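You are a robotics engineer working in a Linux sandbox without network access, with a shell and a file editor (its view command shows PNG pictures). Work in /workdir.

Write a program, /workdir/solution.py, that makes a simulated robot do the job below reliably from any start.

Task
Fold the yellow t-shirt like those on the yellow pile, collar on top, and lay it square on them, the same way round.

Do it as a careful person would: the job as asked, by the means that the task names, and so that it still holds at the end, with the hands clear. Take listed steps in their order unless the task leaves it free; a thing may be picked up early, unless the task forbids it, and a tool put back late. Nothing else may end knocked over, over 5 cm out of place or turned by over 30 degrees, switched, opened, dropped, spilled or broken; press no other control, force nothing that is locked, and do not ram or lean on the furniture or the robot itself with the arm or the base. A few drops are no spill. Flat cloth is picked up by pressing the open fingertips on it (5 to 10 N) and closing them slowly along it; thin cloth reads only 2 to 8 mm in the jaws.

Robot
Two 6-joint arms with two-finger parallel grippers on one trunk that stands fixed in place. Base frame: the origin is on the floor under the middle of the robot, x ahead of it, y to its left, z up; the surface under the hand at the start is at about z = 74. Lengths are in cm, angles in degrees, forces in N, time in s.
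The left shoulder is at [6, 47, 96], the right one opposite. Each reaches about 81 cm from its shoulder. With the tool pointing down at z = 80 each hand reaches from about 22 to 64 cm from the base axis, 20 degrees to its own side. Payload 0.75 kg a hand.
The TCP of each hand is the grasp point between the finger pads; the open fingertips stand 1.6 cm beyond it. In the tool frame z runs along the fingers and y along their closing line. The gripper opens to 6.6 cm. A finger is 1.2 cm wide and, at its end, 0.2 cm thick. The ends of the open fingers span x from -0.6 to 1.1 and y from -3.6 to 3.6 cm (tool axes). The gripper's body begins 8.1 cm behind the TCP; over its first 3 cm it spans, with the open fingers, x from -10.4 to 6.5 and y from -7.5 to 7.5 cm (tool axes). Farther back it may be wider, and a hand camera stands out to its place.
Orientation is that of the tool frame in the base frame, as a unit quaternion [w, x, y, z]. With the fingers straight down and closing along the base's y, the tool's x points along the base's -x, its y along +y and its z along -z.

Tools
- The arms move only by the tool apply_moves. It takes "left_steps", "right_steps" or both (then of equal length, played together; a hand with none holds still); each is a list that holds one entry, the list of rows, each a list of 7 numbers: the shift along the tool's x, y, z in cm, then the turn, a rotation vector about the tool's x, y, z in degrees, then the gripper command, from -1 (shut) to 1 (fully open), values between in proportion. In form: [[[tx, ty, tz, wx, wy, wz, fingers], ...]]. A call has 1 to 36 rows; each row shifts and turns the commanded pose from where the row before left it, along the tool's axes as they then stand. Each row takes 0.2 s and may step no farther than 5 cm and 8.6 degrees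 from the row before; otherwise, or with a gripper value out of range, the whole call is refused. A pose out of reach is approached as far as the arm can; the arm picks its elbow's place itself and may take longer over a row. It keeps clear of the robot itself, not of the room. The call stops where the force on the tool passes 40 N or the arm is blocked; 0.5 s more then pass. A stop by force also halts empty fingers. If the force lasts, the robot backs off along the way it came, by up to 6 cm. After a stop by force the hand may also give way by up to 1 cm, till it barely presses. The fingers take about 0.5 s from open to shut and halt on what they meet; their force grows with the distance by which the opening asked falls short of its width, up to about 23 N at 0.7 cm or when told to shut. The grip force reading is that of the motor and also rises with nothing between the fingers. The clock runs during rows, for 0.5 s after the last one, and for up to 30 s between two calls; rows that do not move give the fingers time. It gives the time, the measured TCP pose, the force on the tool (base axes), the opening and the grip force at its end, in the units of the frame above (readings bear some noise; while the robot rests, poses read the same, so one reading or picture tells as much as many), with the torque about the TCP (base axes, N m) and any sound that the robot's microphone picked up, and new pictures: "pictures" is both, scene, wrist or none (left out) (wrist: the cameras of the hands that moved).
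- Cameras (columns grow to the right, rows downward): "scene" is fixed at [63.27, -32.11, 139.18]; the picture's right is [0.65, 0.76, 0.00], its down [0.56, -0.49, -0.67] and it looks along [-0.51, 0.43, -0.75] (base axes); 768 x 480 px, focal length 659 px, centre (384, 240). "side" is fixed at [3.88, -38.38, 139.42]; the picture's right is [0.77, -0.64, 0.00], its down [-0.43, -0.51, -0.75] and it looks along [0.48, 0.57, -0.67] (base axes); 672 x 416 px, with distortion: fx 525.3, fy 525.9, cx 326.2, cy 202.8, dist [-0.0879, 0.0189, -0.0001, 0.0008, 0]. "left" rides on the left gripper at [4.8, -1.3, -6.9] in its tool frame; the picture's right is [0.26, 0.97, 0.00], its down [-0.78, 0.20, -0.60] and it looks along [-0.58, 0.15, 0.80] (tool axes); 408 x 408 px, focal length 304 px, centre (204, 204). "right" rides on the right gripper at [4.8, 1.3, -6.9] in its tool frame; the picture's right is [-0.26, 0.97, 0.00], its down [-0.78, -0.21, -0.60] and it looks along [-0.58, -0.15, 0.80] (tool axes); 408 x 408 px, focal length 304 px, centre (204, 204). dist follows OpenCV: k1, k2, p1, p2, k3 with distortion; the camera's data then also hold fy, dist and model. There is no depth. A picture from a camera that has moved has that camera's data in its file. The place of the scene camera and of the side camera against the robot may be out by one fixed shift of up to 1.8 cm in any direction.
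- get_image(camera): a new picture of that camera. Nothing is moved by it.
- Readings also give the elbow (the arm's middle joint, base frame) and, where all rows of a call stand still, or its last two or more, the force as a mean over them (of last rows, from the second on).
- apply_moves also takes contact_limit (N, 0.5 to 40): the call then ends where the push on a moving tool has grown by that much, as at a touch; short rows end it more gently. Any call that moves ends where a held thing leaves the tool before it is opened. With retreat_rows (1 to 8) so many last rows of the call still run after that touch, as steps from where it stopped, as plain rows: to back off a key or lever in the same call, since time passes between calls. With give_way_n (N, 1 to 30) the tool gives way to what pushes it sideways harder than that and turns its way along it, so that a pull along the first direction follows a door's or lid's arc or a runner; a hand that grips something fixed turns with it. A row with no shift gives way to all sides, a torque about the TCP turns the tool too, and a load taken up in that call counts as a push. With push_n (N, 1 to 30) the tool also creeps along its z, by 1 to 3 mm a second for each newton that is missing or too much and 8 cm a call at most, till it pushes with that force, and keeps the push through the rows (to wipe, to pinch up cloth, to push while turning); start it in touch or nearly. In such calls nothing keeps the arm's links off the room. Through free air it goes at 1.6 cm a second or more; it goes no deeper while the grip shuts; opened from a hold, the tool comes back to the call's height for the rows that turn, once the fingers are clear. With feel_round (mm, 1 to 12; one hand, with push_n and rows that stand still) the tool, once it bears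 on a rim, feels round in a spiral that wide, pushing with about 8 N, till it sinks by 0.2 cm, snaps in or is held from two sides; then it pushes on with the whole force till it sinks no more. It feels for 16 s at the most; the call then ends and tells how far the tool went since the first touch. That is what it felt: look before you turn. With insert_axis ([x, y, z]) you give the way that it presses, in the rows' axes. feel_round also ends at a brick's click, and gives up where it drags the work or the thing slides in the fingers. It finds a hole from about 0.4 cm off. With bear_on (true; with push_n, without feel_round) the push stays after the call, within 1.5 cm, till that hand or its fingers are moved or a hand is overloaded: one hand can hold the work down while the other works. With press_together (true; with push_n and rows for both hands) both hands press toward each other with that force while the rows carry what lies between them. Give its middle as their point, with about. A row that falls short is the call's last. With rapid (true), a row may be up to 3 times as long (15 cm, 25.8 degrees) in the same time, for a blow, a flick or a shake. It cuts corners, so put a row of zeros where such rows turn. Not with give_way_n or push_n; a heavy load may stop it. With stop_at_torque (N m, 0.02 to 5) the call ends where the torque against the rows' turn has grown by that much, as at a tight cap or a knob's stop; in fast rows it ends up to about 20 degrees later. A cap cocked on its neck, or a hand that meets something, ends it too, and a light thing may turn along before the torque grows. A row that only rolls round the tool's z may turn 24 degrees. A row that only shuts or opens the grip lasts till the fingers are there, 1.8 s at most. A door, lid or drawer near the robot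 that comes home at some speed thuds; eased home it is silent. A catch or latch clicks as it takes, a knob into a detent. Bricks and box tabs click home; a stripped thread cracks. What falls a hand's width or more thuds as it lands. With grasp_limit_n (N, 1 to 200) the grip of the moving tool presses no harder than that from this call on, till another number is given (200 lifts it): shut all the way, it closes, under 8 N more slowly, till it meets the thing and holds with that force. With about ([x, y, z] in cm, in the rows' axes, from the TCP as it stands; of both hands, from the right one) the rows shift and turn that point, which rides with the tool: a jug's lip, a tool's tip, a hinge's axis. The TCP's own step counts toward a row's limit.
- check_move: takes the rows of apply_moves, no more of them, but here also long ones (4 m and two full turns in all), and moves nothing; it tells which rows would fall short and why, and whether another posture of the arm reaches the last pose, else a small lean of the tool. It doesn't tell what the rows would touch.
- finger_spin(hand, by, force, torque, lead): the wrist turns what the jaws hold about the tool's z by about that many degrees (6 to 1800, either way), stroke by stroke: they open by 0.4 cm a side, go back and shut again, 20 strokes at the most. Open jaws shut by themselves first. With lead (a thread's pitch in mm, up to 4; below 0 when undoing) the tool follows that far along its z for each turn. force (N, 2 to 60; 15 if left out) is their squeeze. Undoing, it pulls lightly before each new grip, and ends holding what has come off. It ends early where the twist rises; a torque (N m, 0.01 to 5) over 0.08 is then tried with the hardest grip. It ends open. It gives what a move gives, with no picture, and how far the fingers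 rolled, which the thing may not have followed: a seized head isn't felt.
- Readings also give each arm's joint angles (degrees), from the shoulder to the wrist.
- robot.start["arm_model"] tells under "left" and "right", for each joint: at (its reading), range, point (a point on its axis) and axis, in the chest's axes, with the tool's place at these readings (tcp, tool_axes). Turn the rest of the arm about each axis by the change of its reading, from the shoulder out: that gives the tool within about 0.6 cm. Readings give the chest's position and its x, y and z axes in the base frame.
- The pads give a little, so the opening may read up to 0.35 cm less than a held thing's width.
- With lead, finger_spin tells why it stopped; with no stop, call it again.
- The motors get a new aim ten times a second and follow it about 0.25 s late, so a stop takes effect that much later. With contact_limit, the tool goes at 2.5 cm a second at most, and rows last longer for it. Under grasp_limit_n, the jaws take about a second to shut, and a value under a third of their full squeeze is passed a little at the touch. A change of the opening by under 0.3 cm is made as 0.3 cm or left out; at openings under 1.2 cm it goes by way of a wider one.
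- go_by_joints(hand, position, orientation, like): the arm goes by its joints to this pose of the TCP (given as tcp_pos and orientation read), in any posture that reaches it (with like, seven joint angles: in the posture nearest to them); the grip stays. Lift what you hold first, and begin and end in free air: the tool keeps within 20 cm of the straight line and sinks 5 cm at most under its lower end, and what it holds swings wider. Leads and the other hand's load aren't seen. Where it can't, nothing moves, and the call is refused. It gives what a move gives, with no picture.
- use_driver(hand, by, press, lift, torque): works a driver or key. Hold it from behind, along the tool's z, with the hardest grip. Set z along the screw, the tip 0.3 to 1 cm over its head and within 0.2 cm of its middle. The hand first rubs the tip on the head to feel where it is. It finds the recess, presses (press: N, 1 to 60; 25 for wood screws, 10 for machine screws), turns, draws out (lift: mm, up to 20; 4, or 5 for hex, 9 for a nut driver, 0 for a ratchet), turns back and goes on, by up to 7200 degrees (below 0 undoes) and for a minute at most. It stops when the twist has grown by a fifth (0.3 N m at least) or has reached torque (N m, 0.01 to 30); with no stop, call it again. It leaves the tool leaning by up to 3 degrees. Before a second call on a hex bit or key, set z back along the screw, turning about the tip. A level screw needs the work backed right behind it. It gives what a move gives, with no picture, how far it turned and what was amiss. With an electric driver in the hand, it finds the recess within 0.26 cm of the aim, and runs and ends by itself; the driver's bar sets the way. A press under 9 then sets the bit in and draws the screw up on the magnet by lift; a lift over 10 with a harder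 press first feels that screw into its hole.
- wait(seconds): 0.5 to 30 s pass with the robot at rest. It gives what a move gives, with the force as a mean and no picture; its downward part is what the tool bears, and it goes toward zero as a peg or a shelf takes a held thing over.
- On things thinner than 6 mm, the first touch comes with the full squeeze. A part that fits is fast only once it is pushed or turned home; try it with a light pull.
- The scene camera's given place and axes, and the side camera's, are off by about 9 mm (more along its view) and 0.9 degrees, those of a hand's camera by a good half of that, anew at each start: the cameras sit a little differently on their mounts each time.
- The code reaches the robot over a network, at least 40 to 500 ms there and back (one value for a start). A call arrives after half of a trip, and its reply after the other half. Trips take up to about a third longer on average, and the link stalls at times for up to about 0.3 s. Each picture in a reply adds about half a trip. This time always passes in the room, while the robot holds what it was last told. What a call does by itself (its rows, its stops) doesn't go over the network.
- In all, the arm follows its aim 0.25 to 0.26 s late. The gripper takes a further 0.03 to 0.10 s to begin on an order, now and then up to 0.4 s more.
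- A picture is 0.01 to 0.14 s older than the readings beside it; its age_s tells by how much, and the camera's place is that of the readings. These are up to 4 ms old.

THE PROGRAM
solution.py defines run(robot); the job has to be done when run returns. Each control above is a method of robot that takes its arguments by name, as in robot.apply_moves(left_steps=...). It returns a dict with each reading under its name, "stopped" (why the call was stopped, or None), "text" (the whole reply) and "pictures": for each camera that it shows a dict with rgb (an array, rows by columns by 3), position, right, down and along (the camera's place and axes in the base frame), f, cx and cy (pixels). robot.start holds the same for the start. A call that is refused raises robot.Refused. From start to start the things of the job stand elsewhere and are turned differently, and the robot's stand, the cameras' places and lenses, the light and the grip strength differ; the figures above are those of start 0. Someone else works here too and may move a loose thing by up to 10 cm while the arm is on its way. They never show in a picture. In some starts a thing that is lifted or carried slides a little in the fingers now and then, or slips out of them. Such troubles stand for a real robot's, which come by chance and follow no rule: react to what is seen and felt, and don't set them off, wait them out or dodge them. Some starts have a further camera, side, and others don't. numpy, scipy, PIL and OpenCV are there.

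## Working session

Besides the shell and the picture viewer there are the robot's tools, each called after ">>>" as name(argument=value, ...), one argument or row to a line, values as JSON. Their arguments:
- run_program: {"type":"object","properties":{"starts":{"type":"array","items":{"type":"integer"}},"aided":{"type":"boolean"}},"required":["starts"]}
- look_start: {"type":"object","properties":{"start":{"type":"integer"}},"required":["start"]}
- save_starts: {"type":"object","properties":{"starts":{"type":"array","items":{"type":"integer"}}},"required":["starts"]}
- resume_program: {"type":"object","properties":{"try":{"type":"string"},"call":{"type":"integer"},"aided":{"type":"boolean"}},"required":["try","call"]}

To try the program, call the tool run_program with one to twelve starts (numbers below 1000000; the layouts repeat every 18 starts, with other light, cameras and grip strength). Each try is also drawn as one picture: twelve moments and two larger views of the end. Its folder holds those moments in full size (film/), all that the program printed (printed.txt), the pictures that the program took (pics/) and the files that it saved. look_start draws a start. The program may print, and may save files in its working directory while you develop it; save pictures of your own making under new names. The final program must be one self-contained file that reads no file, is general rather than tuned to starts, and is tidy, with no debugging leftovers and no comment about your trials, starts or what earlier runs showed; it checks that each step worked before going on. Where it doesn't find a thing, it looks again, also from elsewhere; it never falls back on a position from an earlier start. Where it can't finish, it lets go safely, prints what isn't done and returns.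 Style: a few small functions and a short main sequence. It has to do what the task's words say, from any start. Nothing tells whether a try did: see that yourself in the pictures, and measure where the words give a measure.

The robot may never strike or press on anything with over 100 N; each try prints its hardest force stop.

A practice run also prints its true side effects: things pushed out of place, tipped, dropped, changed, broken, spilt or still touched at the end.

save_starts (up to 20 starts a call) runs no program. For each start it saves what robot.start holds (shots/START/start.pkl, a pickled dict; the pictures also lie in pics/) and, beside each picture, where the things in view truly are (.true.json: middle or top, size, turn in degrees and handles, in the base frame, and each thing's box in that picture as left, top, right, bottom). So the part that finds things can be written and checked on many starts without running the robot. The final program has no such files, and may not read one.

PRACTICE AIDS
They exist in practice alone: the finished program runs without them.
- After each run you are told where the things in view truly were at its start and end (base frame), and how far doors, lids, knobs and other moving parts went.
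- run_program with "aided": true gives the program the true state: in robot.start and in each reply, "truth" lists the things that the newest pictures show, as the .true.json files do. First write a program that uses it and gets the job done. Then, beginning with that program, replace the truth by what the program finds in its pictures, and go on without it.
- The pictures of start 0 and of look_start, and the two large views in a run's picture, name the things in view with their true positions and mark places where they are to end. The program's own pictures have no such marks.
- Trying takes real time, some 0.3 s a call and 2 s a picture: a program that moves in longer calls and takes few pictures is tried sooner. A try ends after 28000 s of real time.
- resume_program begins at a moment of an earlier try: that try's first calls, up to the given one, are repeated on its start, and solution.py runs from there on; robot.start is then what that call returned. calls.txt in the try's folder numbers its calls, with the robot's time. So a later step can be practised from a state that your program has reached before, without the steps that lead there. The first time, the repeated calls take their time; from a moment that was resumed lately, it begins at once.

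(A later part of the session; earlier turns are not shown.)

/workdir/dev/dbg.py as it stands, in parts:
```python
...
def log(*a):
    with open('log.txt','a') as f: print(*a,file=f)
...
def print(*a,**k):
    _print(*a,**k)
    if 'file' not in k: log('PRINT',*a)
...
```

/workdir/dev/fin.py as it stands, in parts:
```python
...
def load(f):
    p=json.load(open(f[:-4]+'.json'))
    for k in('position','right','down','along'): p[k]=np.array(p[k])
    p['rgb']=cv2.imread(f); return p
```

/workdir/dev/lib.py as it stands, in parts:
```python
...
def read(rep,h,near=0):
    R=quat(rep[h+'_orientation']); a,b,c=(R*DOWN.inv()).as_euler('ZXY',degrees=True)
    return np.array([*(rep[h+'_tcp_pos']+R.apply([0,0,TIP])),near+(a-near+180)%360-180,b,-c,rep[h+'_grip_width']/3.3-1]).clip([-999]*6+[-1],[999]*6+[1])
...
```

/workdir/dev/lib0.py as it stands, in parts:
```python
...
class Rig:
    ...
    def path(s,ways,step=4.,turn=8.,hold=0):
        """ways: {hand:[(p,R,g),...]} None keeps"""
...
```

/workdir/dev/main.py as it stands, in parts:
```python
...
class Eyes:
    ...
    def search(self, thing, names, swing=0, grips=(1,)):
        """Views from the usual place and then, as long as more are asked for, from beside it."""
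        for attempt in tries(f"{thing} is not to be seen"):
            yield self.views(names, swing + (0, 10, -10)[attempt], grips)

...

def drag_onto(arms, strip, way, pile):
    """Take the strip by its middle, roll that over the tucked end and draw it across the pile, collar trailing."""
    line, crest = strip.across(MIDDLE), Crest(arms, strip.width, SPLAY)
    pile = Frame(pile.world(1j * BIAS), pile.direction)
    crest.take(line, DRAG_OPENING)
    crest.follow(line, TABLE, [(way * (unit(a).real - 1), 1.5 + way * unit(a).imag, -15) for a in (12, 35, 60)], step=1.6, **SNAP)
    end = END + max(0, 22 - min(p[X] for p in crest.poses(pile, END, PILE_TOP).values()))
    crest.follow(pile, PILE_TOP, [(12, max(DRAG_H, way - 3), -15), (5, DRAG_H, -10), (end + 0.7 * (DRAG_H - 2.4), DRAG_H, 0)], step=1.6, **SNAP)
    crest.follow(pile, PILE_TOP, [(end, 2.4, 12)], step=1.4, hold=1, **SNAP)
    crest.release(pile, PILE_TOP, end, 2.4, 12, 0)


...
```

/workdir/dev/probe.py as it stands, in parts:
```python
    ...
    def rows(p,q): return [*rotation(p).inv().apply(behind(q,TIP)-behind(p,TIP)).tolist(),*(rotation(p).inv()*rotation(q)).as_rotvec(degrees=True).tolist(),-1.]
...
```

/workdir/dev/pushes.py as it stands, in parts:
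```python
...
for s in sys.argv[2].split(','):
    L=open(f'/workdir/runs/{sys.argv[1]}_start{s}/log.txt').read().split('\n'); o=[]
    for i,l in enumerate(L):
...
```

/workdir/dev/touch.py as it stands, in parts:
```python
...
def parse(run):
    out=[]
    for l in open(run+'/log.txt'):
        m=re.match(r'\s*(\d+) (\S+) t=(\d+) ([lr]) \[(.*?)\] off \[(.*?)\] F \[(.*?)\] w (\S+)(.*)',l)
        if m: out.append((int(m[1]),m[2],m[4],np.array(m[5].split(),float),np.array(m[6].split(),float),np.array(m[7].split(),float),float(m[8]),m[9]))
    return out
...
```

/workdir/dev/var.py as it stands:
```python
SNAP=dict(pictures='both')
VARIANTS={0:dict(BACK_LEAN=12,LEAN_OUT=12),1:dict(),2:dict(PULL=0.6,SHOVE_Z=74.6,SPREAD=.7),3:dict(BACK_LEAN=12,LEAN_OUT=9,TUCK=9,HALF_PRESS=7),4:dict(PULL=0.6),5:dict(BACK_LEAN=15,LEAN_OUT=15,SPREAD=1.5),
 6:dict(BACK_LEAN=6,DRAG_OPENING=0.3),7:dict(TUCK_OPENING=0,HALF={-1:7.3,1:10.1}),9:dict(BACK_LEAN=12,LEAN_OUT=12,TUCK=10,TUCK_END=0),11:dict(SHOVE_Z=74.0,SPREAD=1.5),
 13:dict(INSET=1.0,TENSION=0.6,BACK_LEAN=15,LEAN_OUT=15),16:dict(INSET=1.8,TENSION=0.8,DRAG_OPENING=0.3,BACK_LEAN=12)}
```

View /tmp/a.png

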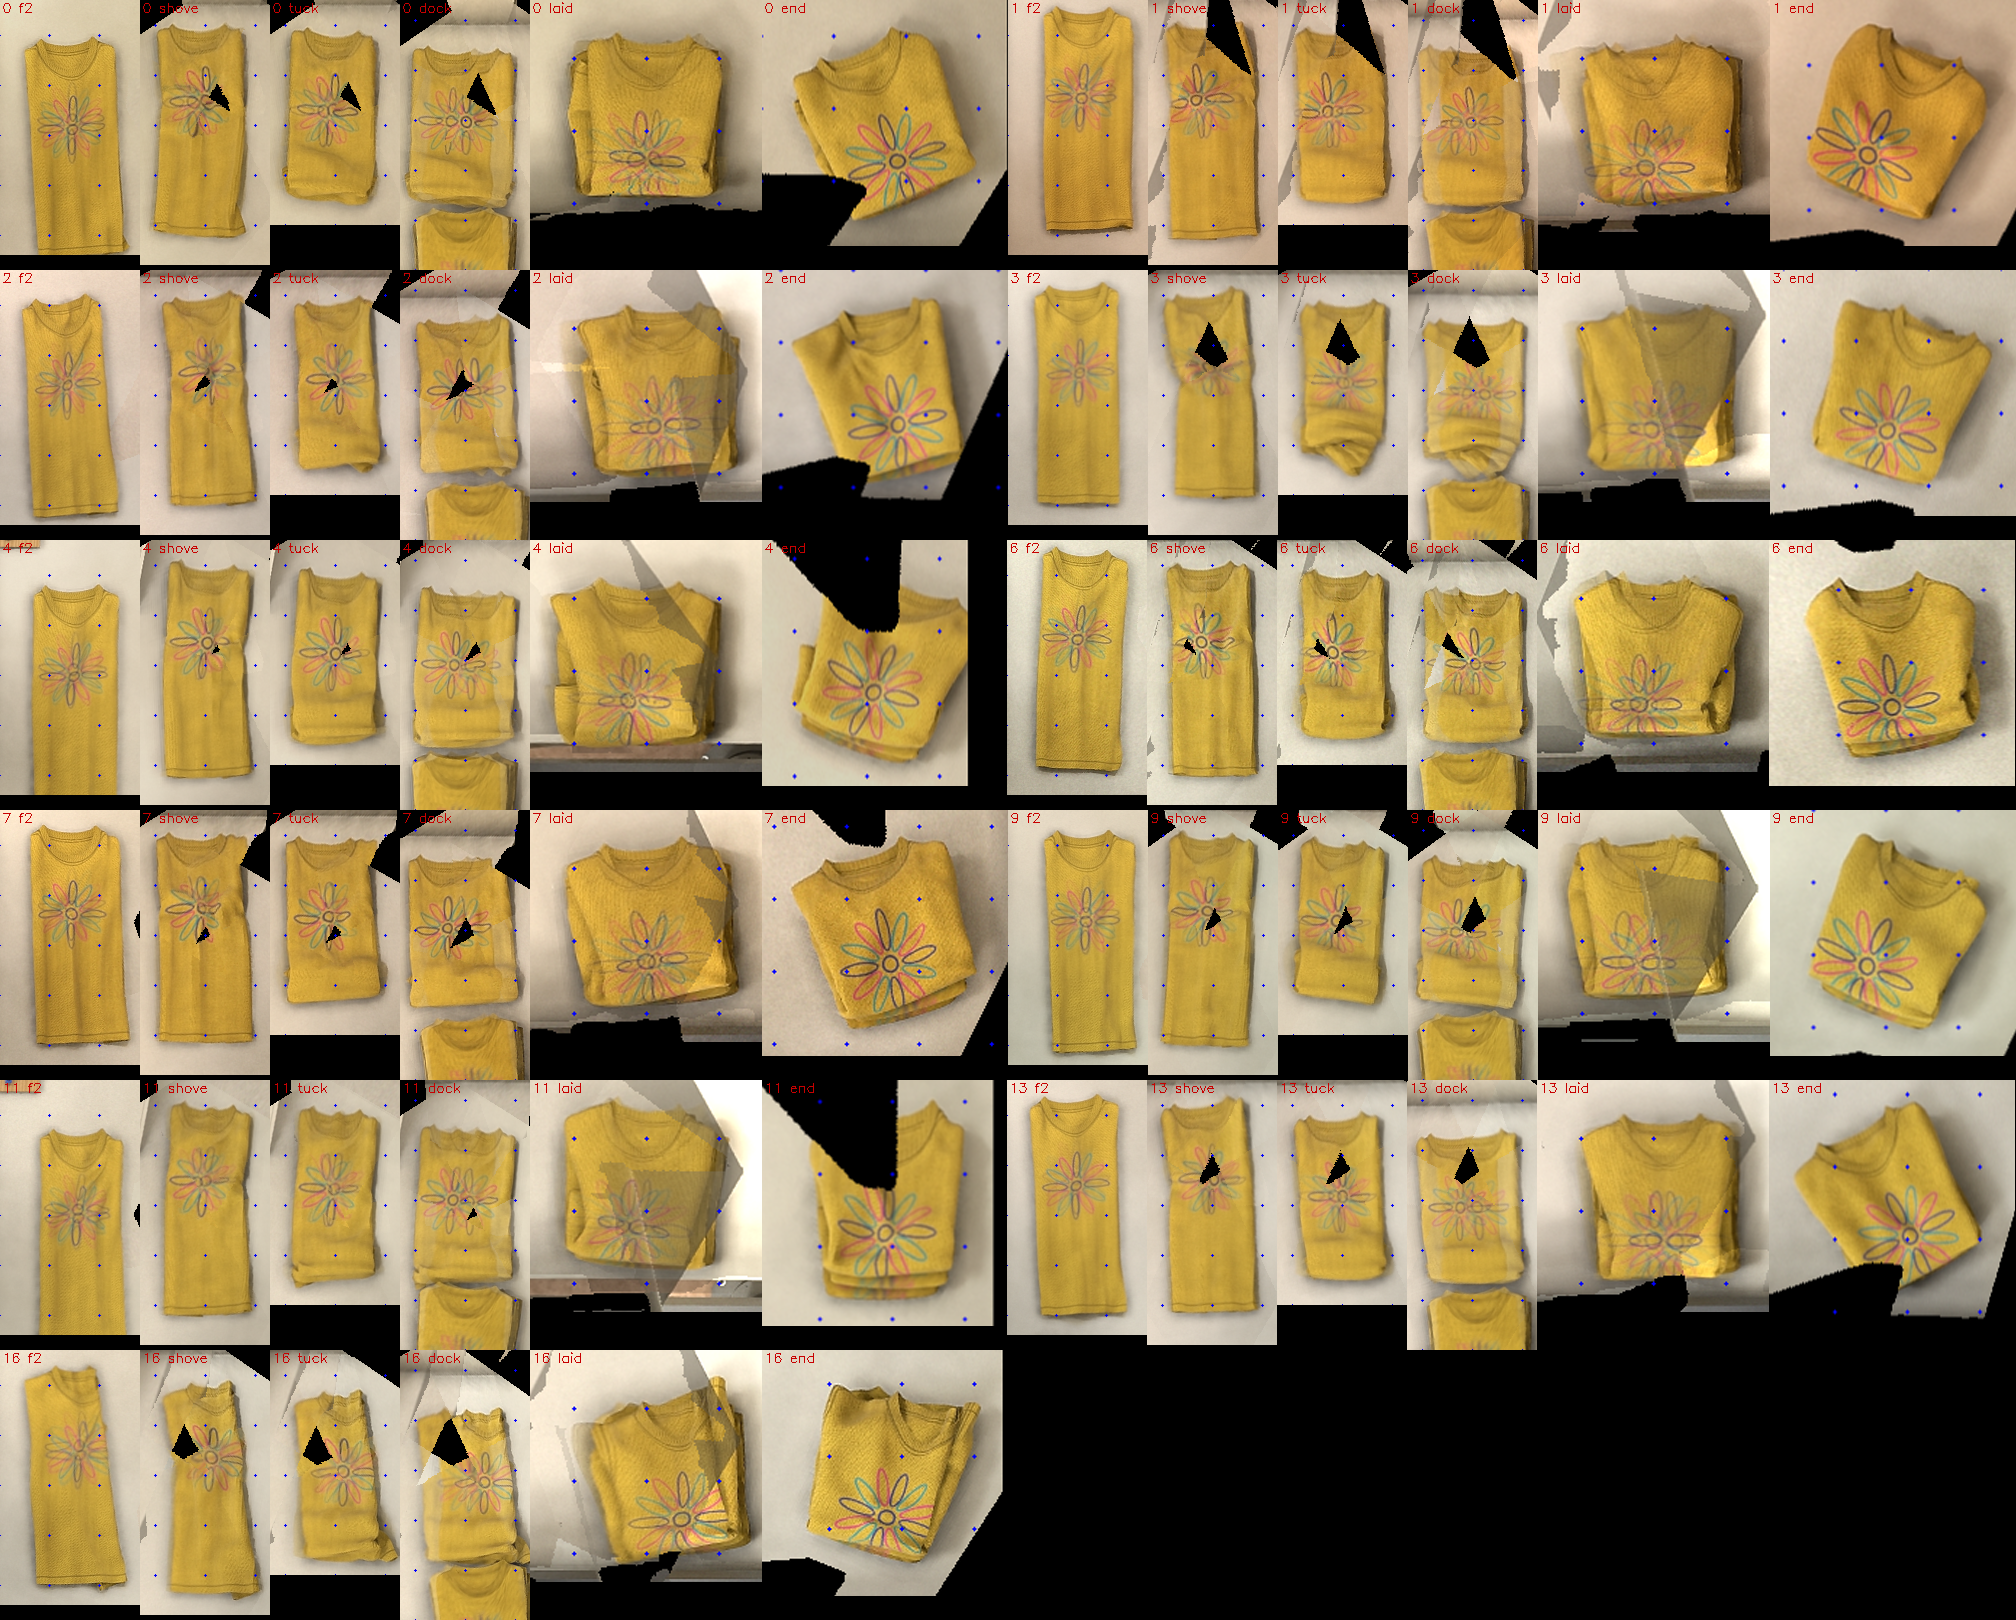

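```bash
cd /workdir && cat > dev/score.py <<'E'
# score.py run starts : packet in the frame of the top pile shirt when laid (L) and at the end (E)
import sys,re,numpy as np
for s in sys.argv[2].split(','):
    L=open(f'/workdir/runs/{sys.argv[1]}_start{s}/log.txt').read().split('\n'); rows=[]; after=False; pin=[]; T=None
    for l in L:
        if l.startswith('PINCH'): pin.append('/'.join(re.findall(r'[\d.]+',l)))
        if 'drag_onto' in l: after=True
        if l.startswith('LOOK') and after:
            n=T=None
            for e in eval(l[l.index('['):]):
                if e[0]=='neck': n=e
                elif e[0][2]>76: T=(complex(*e[0][:2]),e[1]+90)
            if n and T:
                f=lambda p:(complex(*p[:2])-T[0])/np.exp(1j*np.radians(T[1]))
                c=sorted((f(p) for p in n[5]),key=np.angle)
                rows.append((f'neck {f(n[1]):.1f} cor '+' '.join(f'{q:.1f}' for q in c)+f' hem {f(n[3][0]):.0f} {f(n[3][1]):.0f} top {n[7]} {n[8]} @{T[0].imag:.0f}').replace('j',''))
    print(s,' '.join(pin) if len(sys.argv)>3 else '',rows[-1] if rows else '')
E
python3 dev/score.py 021 0,1,2,3,4,6,7,9,11,13,16; python3 - <<'E'
import cv2,numpy as np,glob,os
ims=[]
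for s in (0,1,2,7,9,13):
    f=sorted(glob.glob(f'/workdir/runs/021_start{s}/pics/*_right.png'),key=os.path.basename)[-1]; ims.append(cv2.imread(f)[40:330,50:370])
cv2.imwrite('/tmp/b.png',np.hstack(ims))
print(cv2.imread('/workdir/runs/021_start7/film.png').shape)
E
```

```text
0  neck 9.9-1.9 cor -10.8-10.0 8.9-10.7 9.6+7.6 -10.8+8.4 hem 5+2 9-8 top 81.9 0.29 @-46
1  neck 10.1+0.4 cor -10.4-8.3 7.7-9.9 9.1+9.4 -9.2+8.7 hem 2+2 4-4 top 82.4 0.27 @-41
2  neck 11.9-1.8 cor -9.3-7.6 10.9-9.6 9.9+10.8 -9.1+8.7 hem 1+5 7-3 top 83.2 0.27 @-45
3  neck 9.5-2.8 cor -10.8-8.6 8.3-11.4 8.2+9.6 -11.0+7.7 hem 6+1 7-2 top 82.4 0.28 @-45
4  neck 10.3-0.5 cor -9.6-8.8 8.3-11.1 8.0+11.8 -10.7+9.1 hem -1+4 6-6 top 83.1 0.3 @-14
6  neck 9.6-1.1 cor -10.7-9.4 8.0-11.9 8.5+9.9 -9.3+8.4 hem 6-1 6-10 top 82.5 0.29 @-12
7  neck 10.6+0.3 cor -9.4-9.8 8.7-10.4 9.0+11.2 -9.4+9.8 hem 7+4 6-3 top 82.1 0.3 @-46
9  neck 9.7-0.0 cor -9.8-8.8 10.3-7.9 9.3+9.2 -9.8+8.9 hem 5+2 10-3 top 82.5 0.27 @-42
11  neck 10.3-0.8 cor -10.0-8.4 8.7-10.2 8.6+10.8 -9.6+8.8 hem 10+3 11-3 top 82.7 0.28 @-31
13  neck 10.0-0.6 cor -11.3-7.6 8.5-10.0 8.5+10.0 -10.8+8.7 hem 8+1 7-4 top 82.4 0.28 @-38
16  neck 9.2-3.4 cor -9.6-8.8 11.9-8.9 6.8+9.8 -11.1+7.7 hem 2+3 12-8 top 82.7 0.27 @-48
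(1000, 1280, 3)
```

View /workdir/runs/021_start7/film.png

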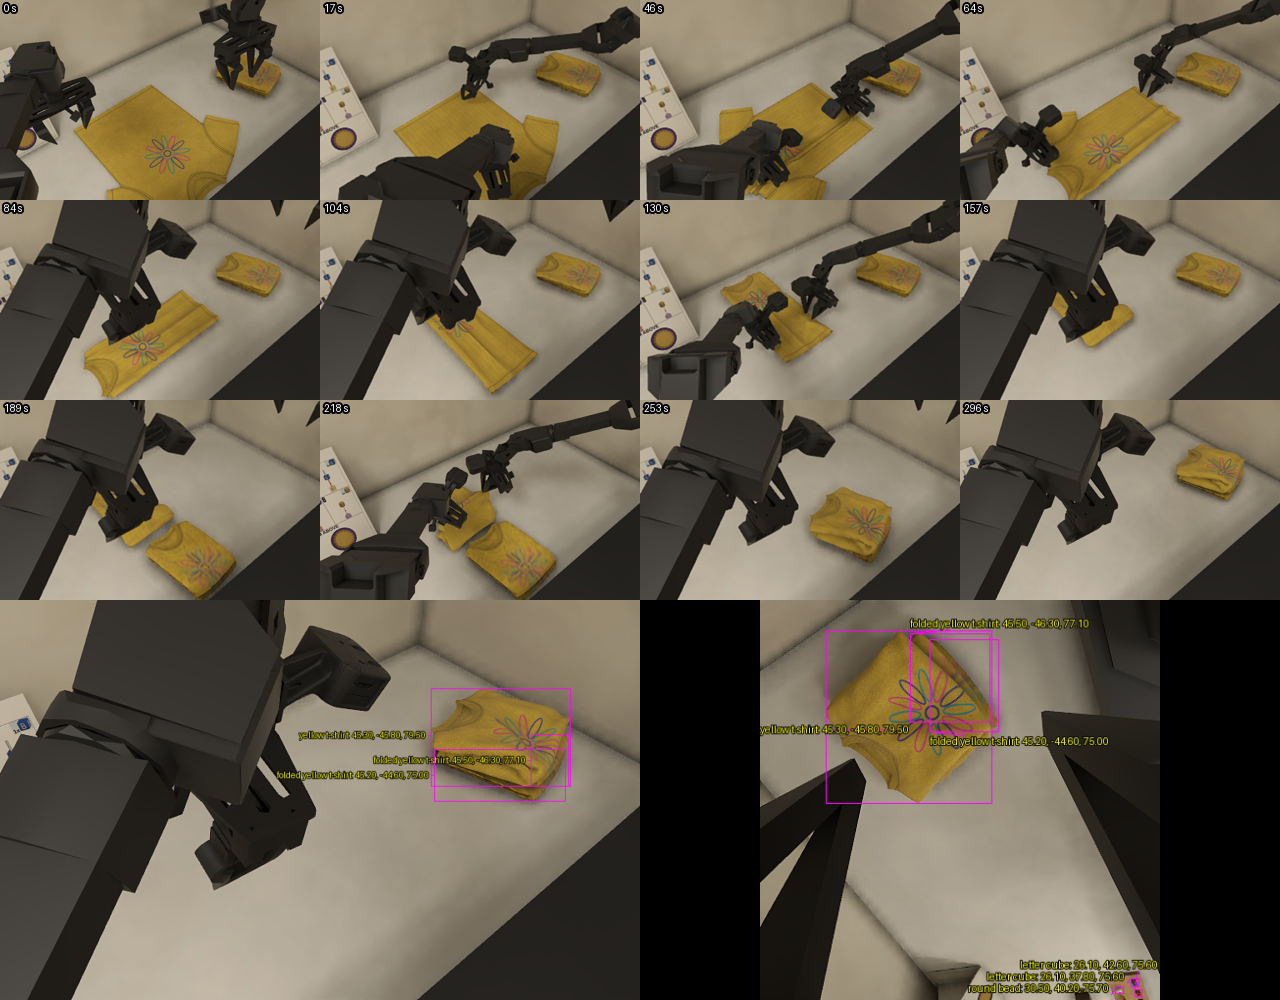

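```bash
cd /workdir && python3 - <<'E'
import cv2,numpy as np,glob,os,json,sys
sys.path.insert(0,'dev')
rows=[]
for s in (6,3,11,4):
    fs=sorted(glob.glob(f'runs/021_start{s}/pics/*_scene.png'),key=os.path.basename)[1:][-3:]; r=[]
    for f in fs:
        d=json.load(open(f[:-4]+'.json')); q=np.array([40,0,80])-d['position']; z=q@d['along']; u=d['cx']+d['f']*(q@d['right'])/z; v=d['cy']+d['f']*(q@d['down'])/z
        k=1.35*z/d['f']/0.1; im=cv2.imread(f)
        r.append(cv2.warpAffine(im,np.array([[k*.62,0,250-k*.62*u],[0,k*.62,200-k*.62*v]]),(500,400),flags=cv2.INTER_CUBIC))
    rows.append(np.hstack(r))
cv2.imwrite('/tmp/b.png',np.vstack(rows))
E
grep -h SNAP runs/021_start{4,6,9,13}/log.txt | cut -c1-150
```

```text
SNAP 92 [([66.7, -1.0, 74.2], [[52.0, 2.8, 75.4], [51.7, -5.3, 74.2], [57.9, 4.3, 75.4], [59.5, 6.3, 76.6]]), ([30.7, 1.1], -90.0), ([32.5, 0.2], -91.
SNAP 93 [([43.4, 1.5, 75.8], [[33.0, 6.4, 81.1], [40.2, -4.2, 79.6], [38.5, 4.8, 78.6], [38.0, 10.7, 82.0]]), ([30.7, 1.1], -90.0), ([32.5, 0.2], -91.
SNAP 94 [([40.8, 1.1, 78.4], [[29.7, 6.5, 80.0], [36.1, -4.7, 80.3], [35.6, 4.5, 79.4], [33.5, 10.5, 82.0]]), ([30.7, 1.1], -90.0), ([32.5, 0.2], -91.
SNAP 97 [([66.7, -1.9, 74.2], [[53.0, 0.8, 74.2], [52.3, -8.9, 74.6], [57.8, 1.5, 75.0], [58.2, 4.6, 77.3]]), ([31.6, 0.3], -86.0), ([31.9, -0.6], -90
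SNAP 98 [([44.0, -0.3, 78.6], [[40.3, 0.2, 79.4], [40.9, -9.5, 78.9], [39.2, -1.3, 78.9], [37.2, 7.3, 83.0]]), ([31.6, 0.3], -86.0), ([31.9, -0.6], -9
SNAP 99 [([41.2, 0.1, 79.1], [[37.4, 0.3, 80.3], [38.7, -9.4, 79.1], [36.7, -1.2, 78.9], [32.1, 7.2, 81.6]]), ([31.6, 0.3], -86.0), ([31.9, -0.6], -90
SNAP 97 [([68.6, 1.1, 74.2], [[52.1, 4.7, 74.1], [54.3, -3.6, 74.5], [61.0, 5.3, 75.1], [58.5, 3.9, 75.7]]), ([32.9, 0.5], -86.0), ([33.2, 0.6], -86.0
SNAP 98 [([45.1, 2.2, 78.5], [[40.1, 4.1, 79.0], [45.1, -1.6, 78.8], [38.8, 4.6, 81.6], [36.7, 5.0, 82.1]]), ([32.8, 0.5], -86.0), ([33.2, 0.6], -86.0
SNAP 99 [([42.2, 1.9, 78.9], [[37.7, 4.0, 79.2], [43.2, -1.5, 79.2], [35.2, 4.3, 81.4], [33.0, 4.7, 81.2]]), ([32.8, 0.5], -86.0), ([33.2, 0.6], -86.0
SNAP 105 [([67.2, -0.6, 74.2], [[47.4, -0.6, 74.1], [52.1, -4.1, 74.9], [58.6, 3.5, 75.1], [58.7, 5.3, 76.0]]), ([32.0, -1.7], -87.0), ([32.2, -1.8], 
SNAP 106 [([44.0, -1.5, 77.1], [[42.3, 0.4, 79.1], [41.8, -5.5, 79.3], [38.6, 2.9, 80.4], [36.2, 6.8, 81.0]]), ([32.0, -1.7], -87.0), ([32.2, -1.8], -
SNAP 107 [([42.2, -1.5, 78.3], [[40.0, 0.4, 79.4], [39.5, -5.5, 79.4], [35.9, 2.9, 80.5], [33.3, 6.6, 80.8]]), ([32.0, -1.7], -87.0), ([32.2, -1.8], -
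```

View /tmp/b.png

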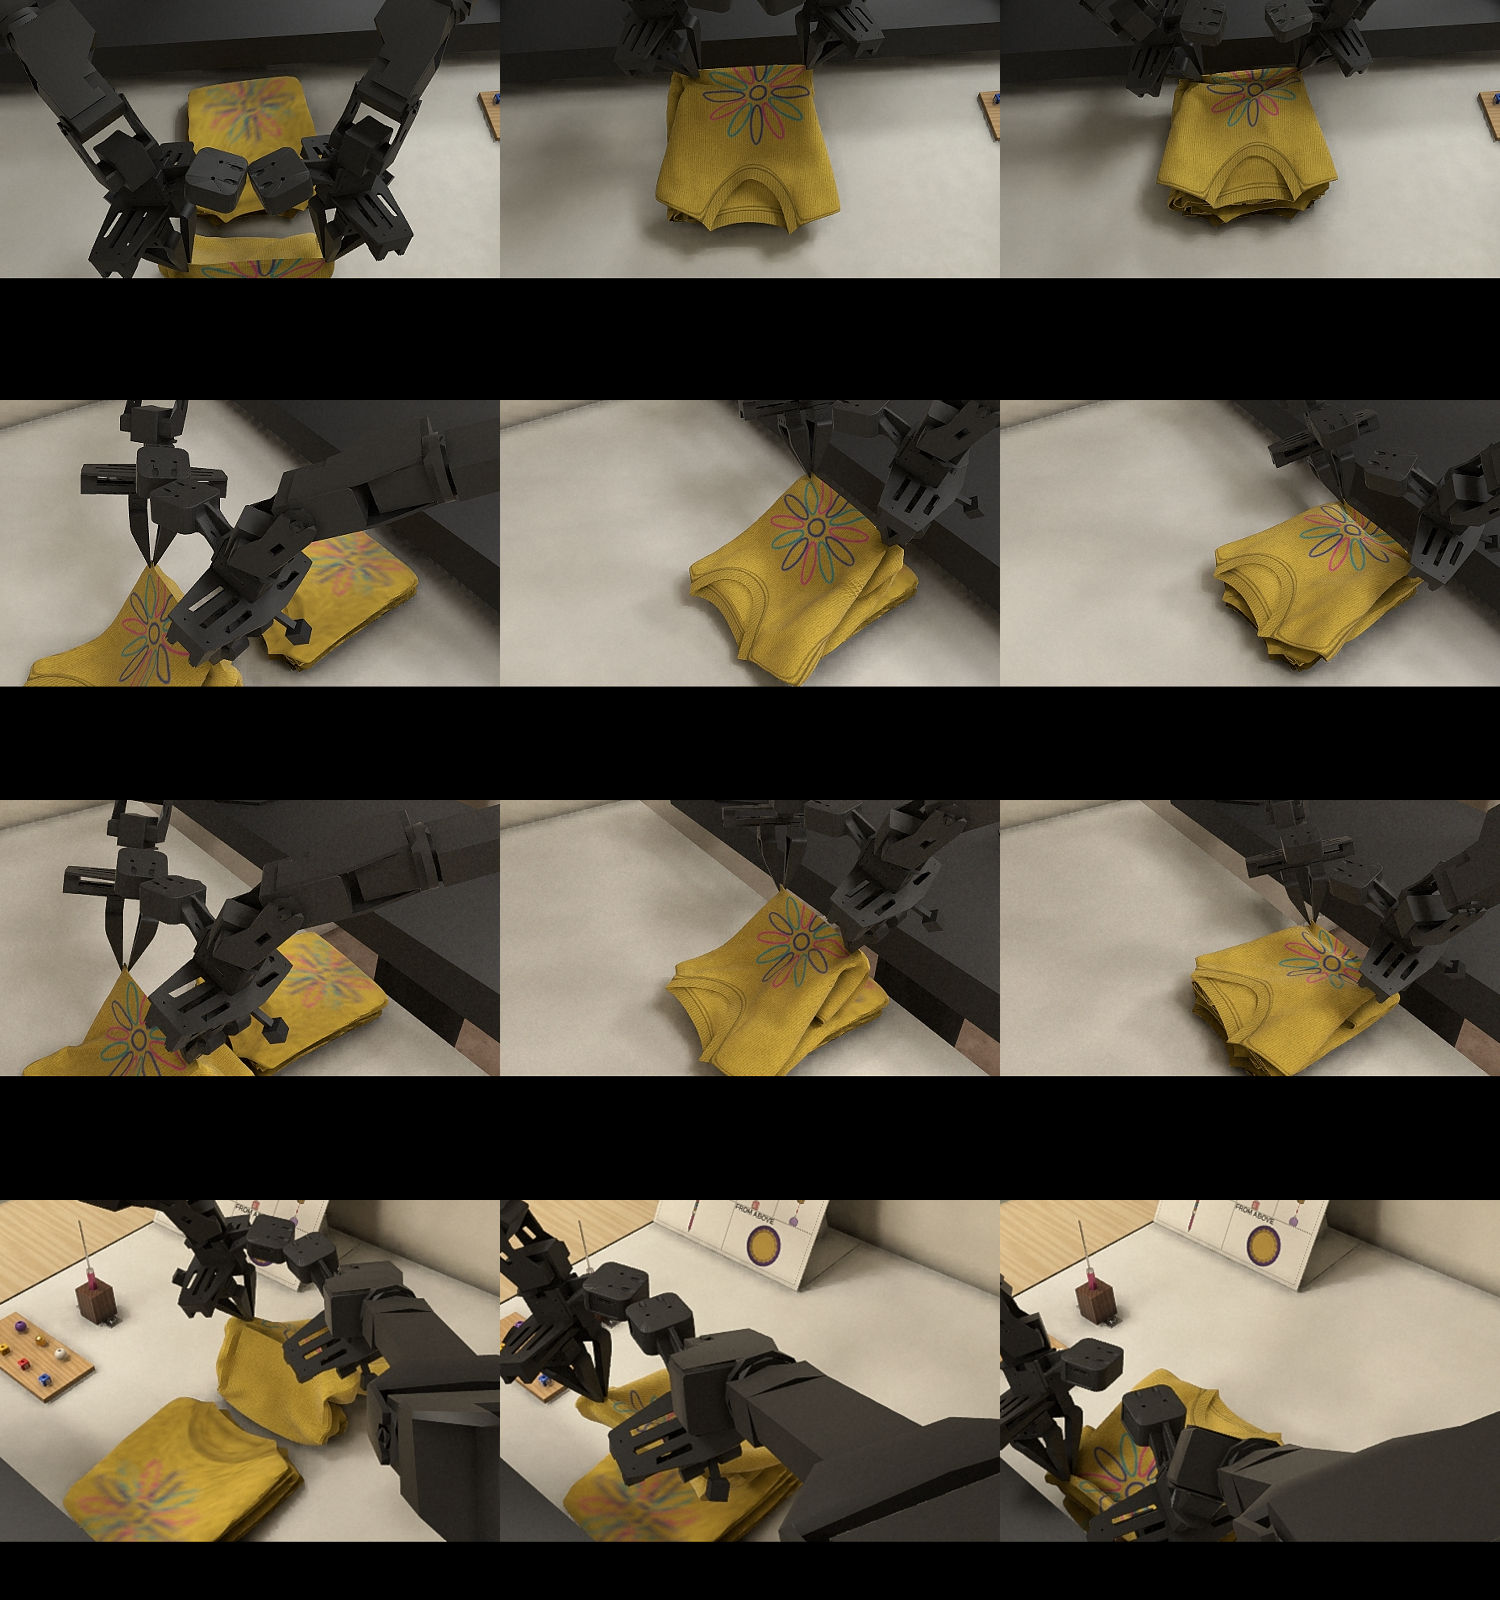

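```bash
cd /workdir && f(){ awk -v a=$2 -v b=$3 '$1+0>=a && $1+0<=b && / r \[/' runs/021_start$1/log.txt | sed 's/^ *//; s/[a-z_]*\///g; s/ERR.*the \(force\|held\).*/\1/; s/t=[0-9]* r//' | tr -s ' ' | cut -c1-125; }; echo 11; f 11 27 47; echo 16; f 16 28 39; grep -h CALIB runs/021_start{1,11,16}/log.txt; python3 - <<'E'
import re,numpy as np
V=eval(open('/workdir/dev/var.py').read().split('VARIANTS=')[1]); R={}
err=[]
for s in V:
    L=open(f'/workdir/runs/021_start{s}/log.txt').read().split('\n'); back=False
    for i,l in enumerate(L):
        back|='drag_onto' in l
        if l.startswith('PUSH'):
            w=l.split(); a,b=complex(w[2]),complex(w[5]); d=(b-a)/abs(b-a); lean=None; bad=False
            for k in L[i+1:]:
                bad|='stopped' in k
                if 'push_pile t=' in k and lean is None: lean=float(re.search(r'\[(.*?)\]',k)[1].split()[5])
                if k.startswith('LOOK'):
                    t={e[0][2]>76:(complex(*e[0][:2]),e[1]+90) for e in eval(k[k.index('['):]) if e[0]!='neck'}
                    if bad: break
                    if len(t)==2 and abs(b-a)>6: R.setdefault(int(round(lean/3)*3),[]).append(round(((t[1][0]-t[0][0])/d).real,1))
                    if True in t: e=(t[1][0]-b)/d; err.append((back,e.real,e.imag,t[1][1]-float(w[6]),float(w[6])-float(w[3])))
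                    break
for k in sorted(R): print(k,R[k])
err=np.array(err); np.set_printoptions(precision=1)
for b in (0,1): e=err[err[:,0]==b]; print(len(e),e[:,1:4].mean(0),e[:,1:4].std(0),np.polyfit(e[:,4],e[:,3],1).round(2))
E
```

```text
11
27 views [ 28. -24. 115. 92. -11. -8. 1.] off [ 0.1 0.1 -1.2 0.3 1.4 -1.3] F [ 1.4 0.8 -1.4] w 6.6 
28 hover [ 52.5 -25.3 78.3 90.8 0.4 26.4 0. ] off [-0.3 -0.1 -0.8 -0.1 0.7 -0.4] F [1.1 0.6 1.4] w 3.3 
29 hover [ 52.5 -25.3 74.9 90.9 0.4 26.5 0. ] off [-0.7 -0.2 -0.9 0.1 1.3 -0.3] F [-3.5 -2.1 3.3] w 3.3 
30 shut_on [ 52.5 -25.3 74.9 90.9 0.4 26.5 0. ] off [-0.6 -0.2 -0.9 -0. 1.3 -0.1] F [-8.2 -3.4 9.5] w 3.2 
31 shut_on [ 51.9 -25.5 74. 90.8 1.7 26.4 -1. ] off [ 0.4 -0. -0. -0.2 -0.6 0.2] F [-6.5 -3.5 12.8] w 0.0 
32 pinch [ 52.4 -25.5 74.4 90.6 1.1 26.6 -1. ] off [-0. 0. -0.4 0. 0. 0. ] F [-1.9 -0.9 7.5] w 0.0 
33 pinch [ 52.5 -25.3 74.9 90.9 0.4 26.5 0.3] off [-0.6 0. -0.9 0.2 1.1 -0.4] F [-3. -1. 0.6] w 4.28 
34 shut_on [ 52.5 -25.3 74.9 90.9 0.4 26.5 0.3] off [-0.3 0.2 -0.9 -0.1 0.5 -0.1] F [-9.5 -5.3 13.6] w 4.15 
35 shut_on [ 52.2 -25.1 74. 90.8 0.9 26.4 -1. ] off [ 0.4 0.1 0. -0.9 -0.5 0.2] F [-1.7 -0.5 0.6] w 1.27 held
36 shut_on [ 52.6 -25.1 74. 89.9 0.4 26.7 -1. ] off [ 0.4 0.1 -0. -0.5 -0.1 0.2] F [-7.2 -5.2 11.1] w 0.0 
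37 pinch [ 53. -24.9 74.3 89.4 0.2 26.9 -1. ] off [ 0. -0. -0.4 -0.2 0. -0.2] F [-5.2 -3. 10.4] w 0.0 
38 pinch [ 52.5 -25.3 74.9 90.7 3.4 26.4 0.3] off [-0.4 0.3 -0.7 0.7 0.1 -0.4] F [-3.9 -0.2 2.2] w 4.3 
39 shut_on [ 52.5 -25.3 74.9 90.7 3.4 26.4 0.3] off [-0.2 0.4 -0.9 0.3 -0. -0.2] F [-10.1 -4.3 13.6] w 4.15 
40 shut_on [ 52.3 -24.9 74. 91. 3.4 26.2 -1. ] off [ 0.6 0.1 -0.1 -0.6 -0.8 0.2] F [-3.9 -2.7 10.4] w 0.0 
41 pinch [ 52.8 -24.8 74.4 90.5 2.6 26.4 -1. ] off [ 0. 0. -0.4 0. 0. 0. ] F [-1.1 -2. 9.8] w 0.0 
42 pinch [ 52.5 -25.3 74.9 91. -2.6 26.6 0.3] off [-0.6 0.5 -0.8 0.5 1. -0. ] F [0.2 0.4 3. ] w 4.33 
43 shut_on [ 52.5 -25.3 74.9 91. -2.6 26.6 0.3] off [-0.6 0.5 -0.9 0.2 1.1 -0.2] F [-7.1 -3.2 11.7] w 4.25 
44 shut_on [ 51.9 -24.8 74. 91.2 -1.4 26.5 -1. ] off [-0. 0. 0. 0.2 -0. 0.2] F [-2. -0.8 0.5] w 3.65 held
45 shut_on [ 51.9 -24.8 74.1 91.3 -1.5 26.6 -1. ] off [ 0.1 0. -0. -0.7 0.2 0.3] F [-0.8 -0.3 -0.2] w 2.77 held
46 shut_on [ 52. -24.7 74. 90.6 -1.2 26.9 -1. ] off [ 0.2 0.1 -0. -0.5 0.2 0.4] F [-1.5 -0.8 4.5] w 1.65 force
47 shut_on [ 52.2 -24.6 74. 90.1 -1. 27.3 -1. ] off [ 0.2 0.1 -0. -0.1 -0.5 0. ] F [-11. -6.7 14.3] w 0.0 
16
28 shut_on [ 51.4 -19.9 74. 94.8 -1. 25.1 -1. ] off [ 0.1 0. -0. -0.3 0.3 0.3] F [-1.1 -0.8 6.7] w 2.7 held
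29 shut_on [ 51.5 -19.9 74. 94.6 -0.7 25.3 -1. ] off [ 0.3 0.1 0. -0.4 -0.5 0.1] F [-8.5 -5.8 11.3] w 0.05 
30 pinch [ 51.8 -19.8 74.4 94.1 -1.2 25.4 -1. ] off [-0. -0. -0.4 0. 0.2 0. ] F [-5.2 -2.8 6.5] w 0.05 
31 pinch [ 51.6 -19.8 74.9 95.1 0.9 25.5 0.3] off [-0.5 0.3 -0.5 0.7 -0.1 -0.1] F [-3.7 -1.9 1.9] w 4.25 
32 shut_on [ 51.6 -19.8 74.9 95.1 0.9 25.5 0.3] off [ 0.2 0.8 -0.7 0.3 -1.1 0.6] F [-4.5 -3.1 11.1] w 4.22 
33 shut_on [ 51.8 -19. 74.2 95.5 -0.2 26.1 -1. ] off [ 0.4 0.3 -0.1 -0.3 -0.5 0.1] F [-1.9 -0.7 11.5] w 0.23 
34 pinch [ 52.2 -18.7 74.5 95.2 -0.7 26.2 -1. ] off [ 0. 0. -0.4 -0.2 0. 0. ] F [ 0.8 0.8 11.1] w 0.23 
35 pinch [ 51.6 -19.8 74.9 95.5 -5. 25.4 0.3] off [-0.7 0.6 -0.8 -0.1 1.6 0. ] F [2. 0.7 7.4] w 4.33 
36 shut_on [ 51.6 -19.8 74.9 95.5 -5. 25.4 0.3] off [-0.7 0.6 -0.8 0. 1.5 -0.1] F [-2.9 -1.4 12.6] w 4.3 
37 shut_on [ 50.9 -19.2 74.1 95.6 -3.6 25.4 -1. ] off [-0.8 -0. -0. 0.7 0.9 -0.1] F [-0.4 -1.6 -0.5] w 1.9 held
38 shut_on [ 50.1 -19.2 74.1 96.3 -2.7 25.3 -1. ] off [-0.1 0.1 -0.1 -0.2 0.4 0. ] F [-7.1 -5.5 10.5] w 0.2 
39 fold_side [ 53.1 -20.2 75.3 94.2 11.9 25.5 -1. ] off [-3.9 0. 1.8 0.6 -4.1 -0.4] F [ 0.2 0.3 -2. ] w 0.07 held
CALIB 0.51 [ 0.1 -0.1 -0.8  0.3  0.3 -3.1] [-0.1 -0.2  1.6  0.6 -1.6  1.1] [ 0.1  0.3 -0.8 -0.2  0.4 -3.1]
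CALIB 0.38 [-0.   0.2  0.2  1.8  1.   2.5] [ 0.1 -0.4  0.3 -1.4  0.  -2.1] [-0.   0.1 -0.   0.6  1.8  2.3]
CALIB 0.4 [ 0.1  0.2 -0.5  2.8  1.1 -0.6] [-0.1 -0.6  1.6  3.8 -1.6 -2.2] [-0.   0.4 -0.4  1.7  2.6 -0.8]
-12 [0.1]
0 [0.8]
3 [-0.3, 0.8, 0.3]
6 [0.2, 1.1, 0.8, -0.2, 1.1, 1.2, 0.9, 0.7, 0.8, 0.4]
9 [0.3, -0.1]
12 [0.1, 0.6, 0.6, 0.1, 0.0, 0.8, 1.4, 0.9, 0.7, 1.6, 0.8, 1.0, 1.7, 1.6, -0.1, 0.7, 0.4]
15 [-0.2, -0.0, -0.2, 0.1]
18 [-0.3, 1.0, -0.3, -0.6, -0.1]
35 [-0.4 -0.3  1. ] [0.8 0.8 3. ] [0. 1.]
29 [-0.3 -0.  -1.3] [0.7 0.7 2.1] [ 0.1 -1.5]
```

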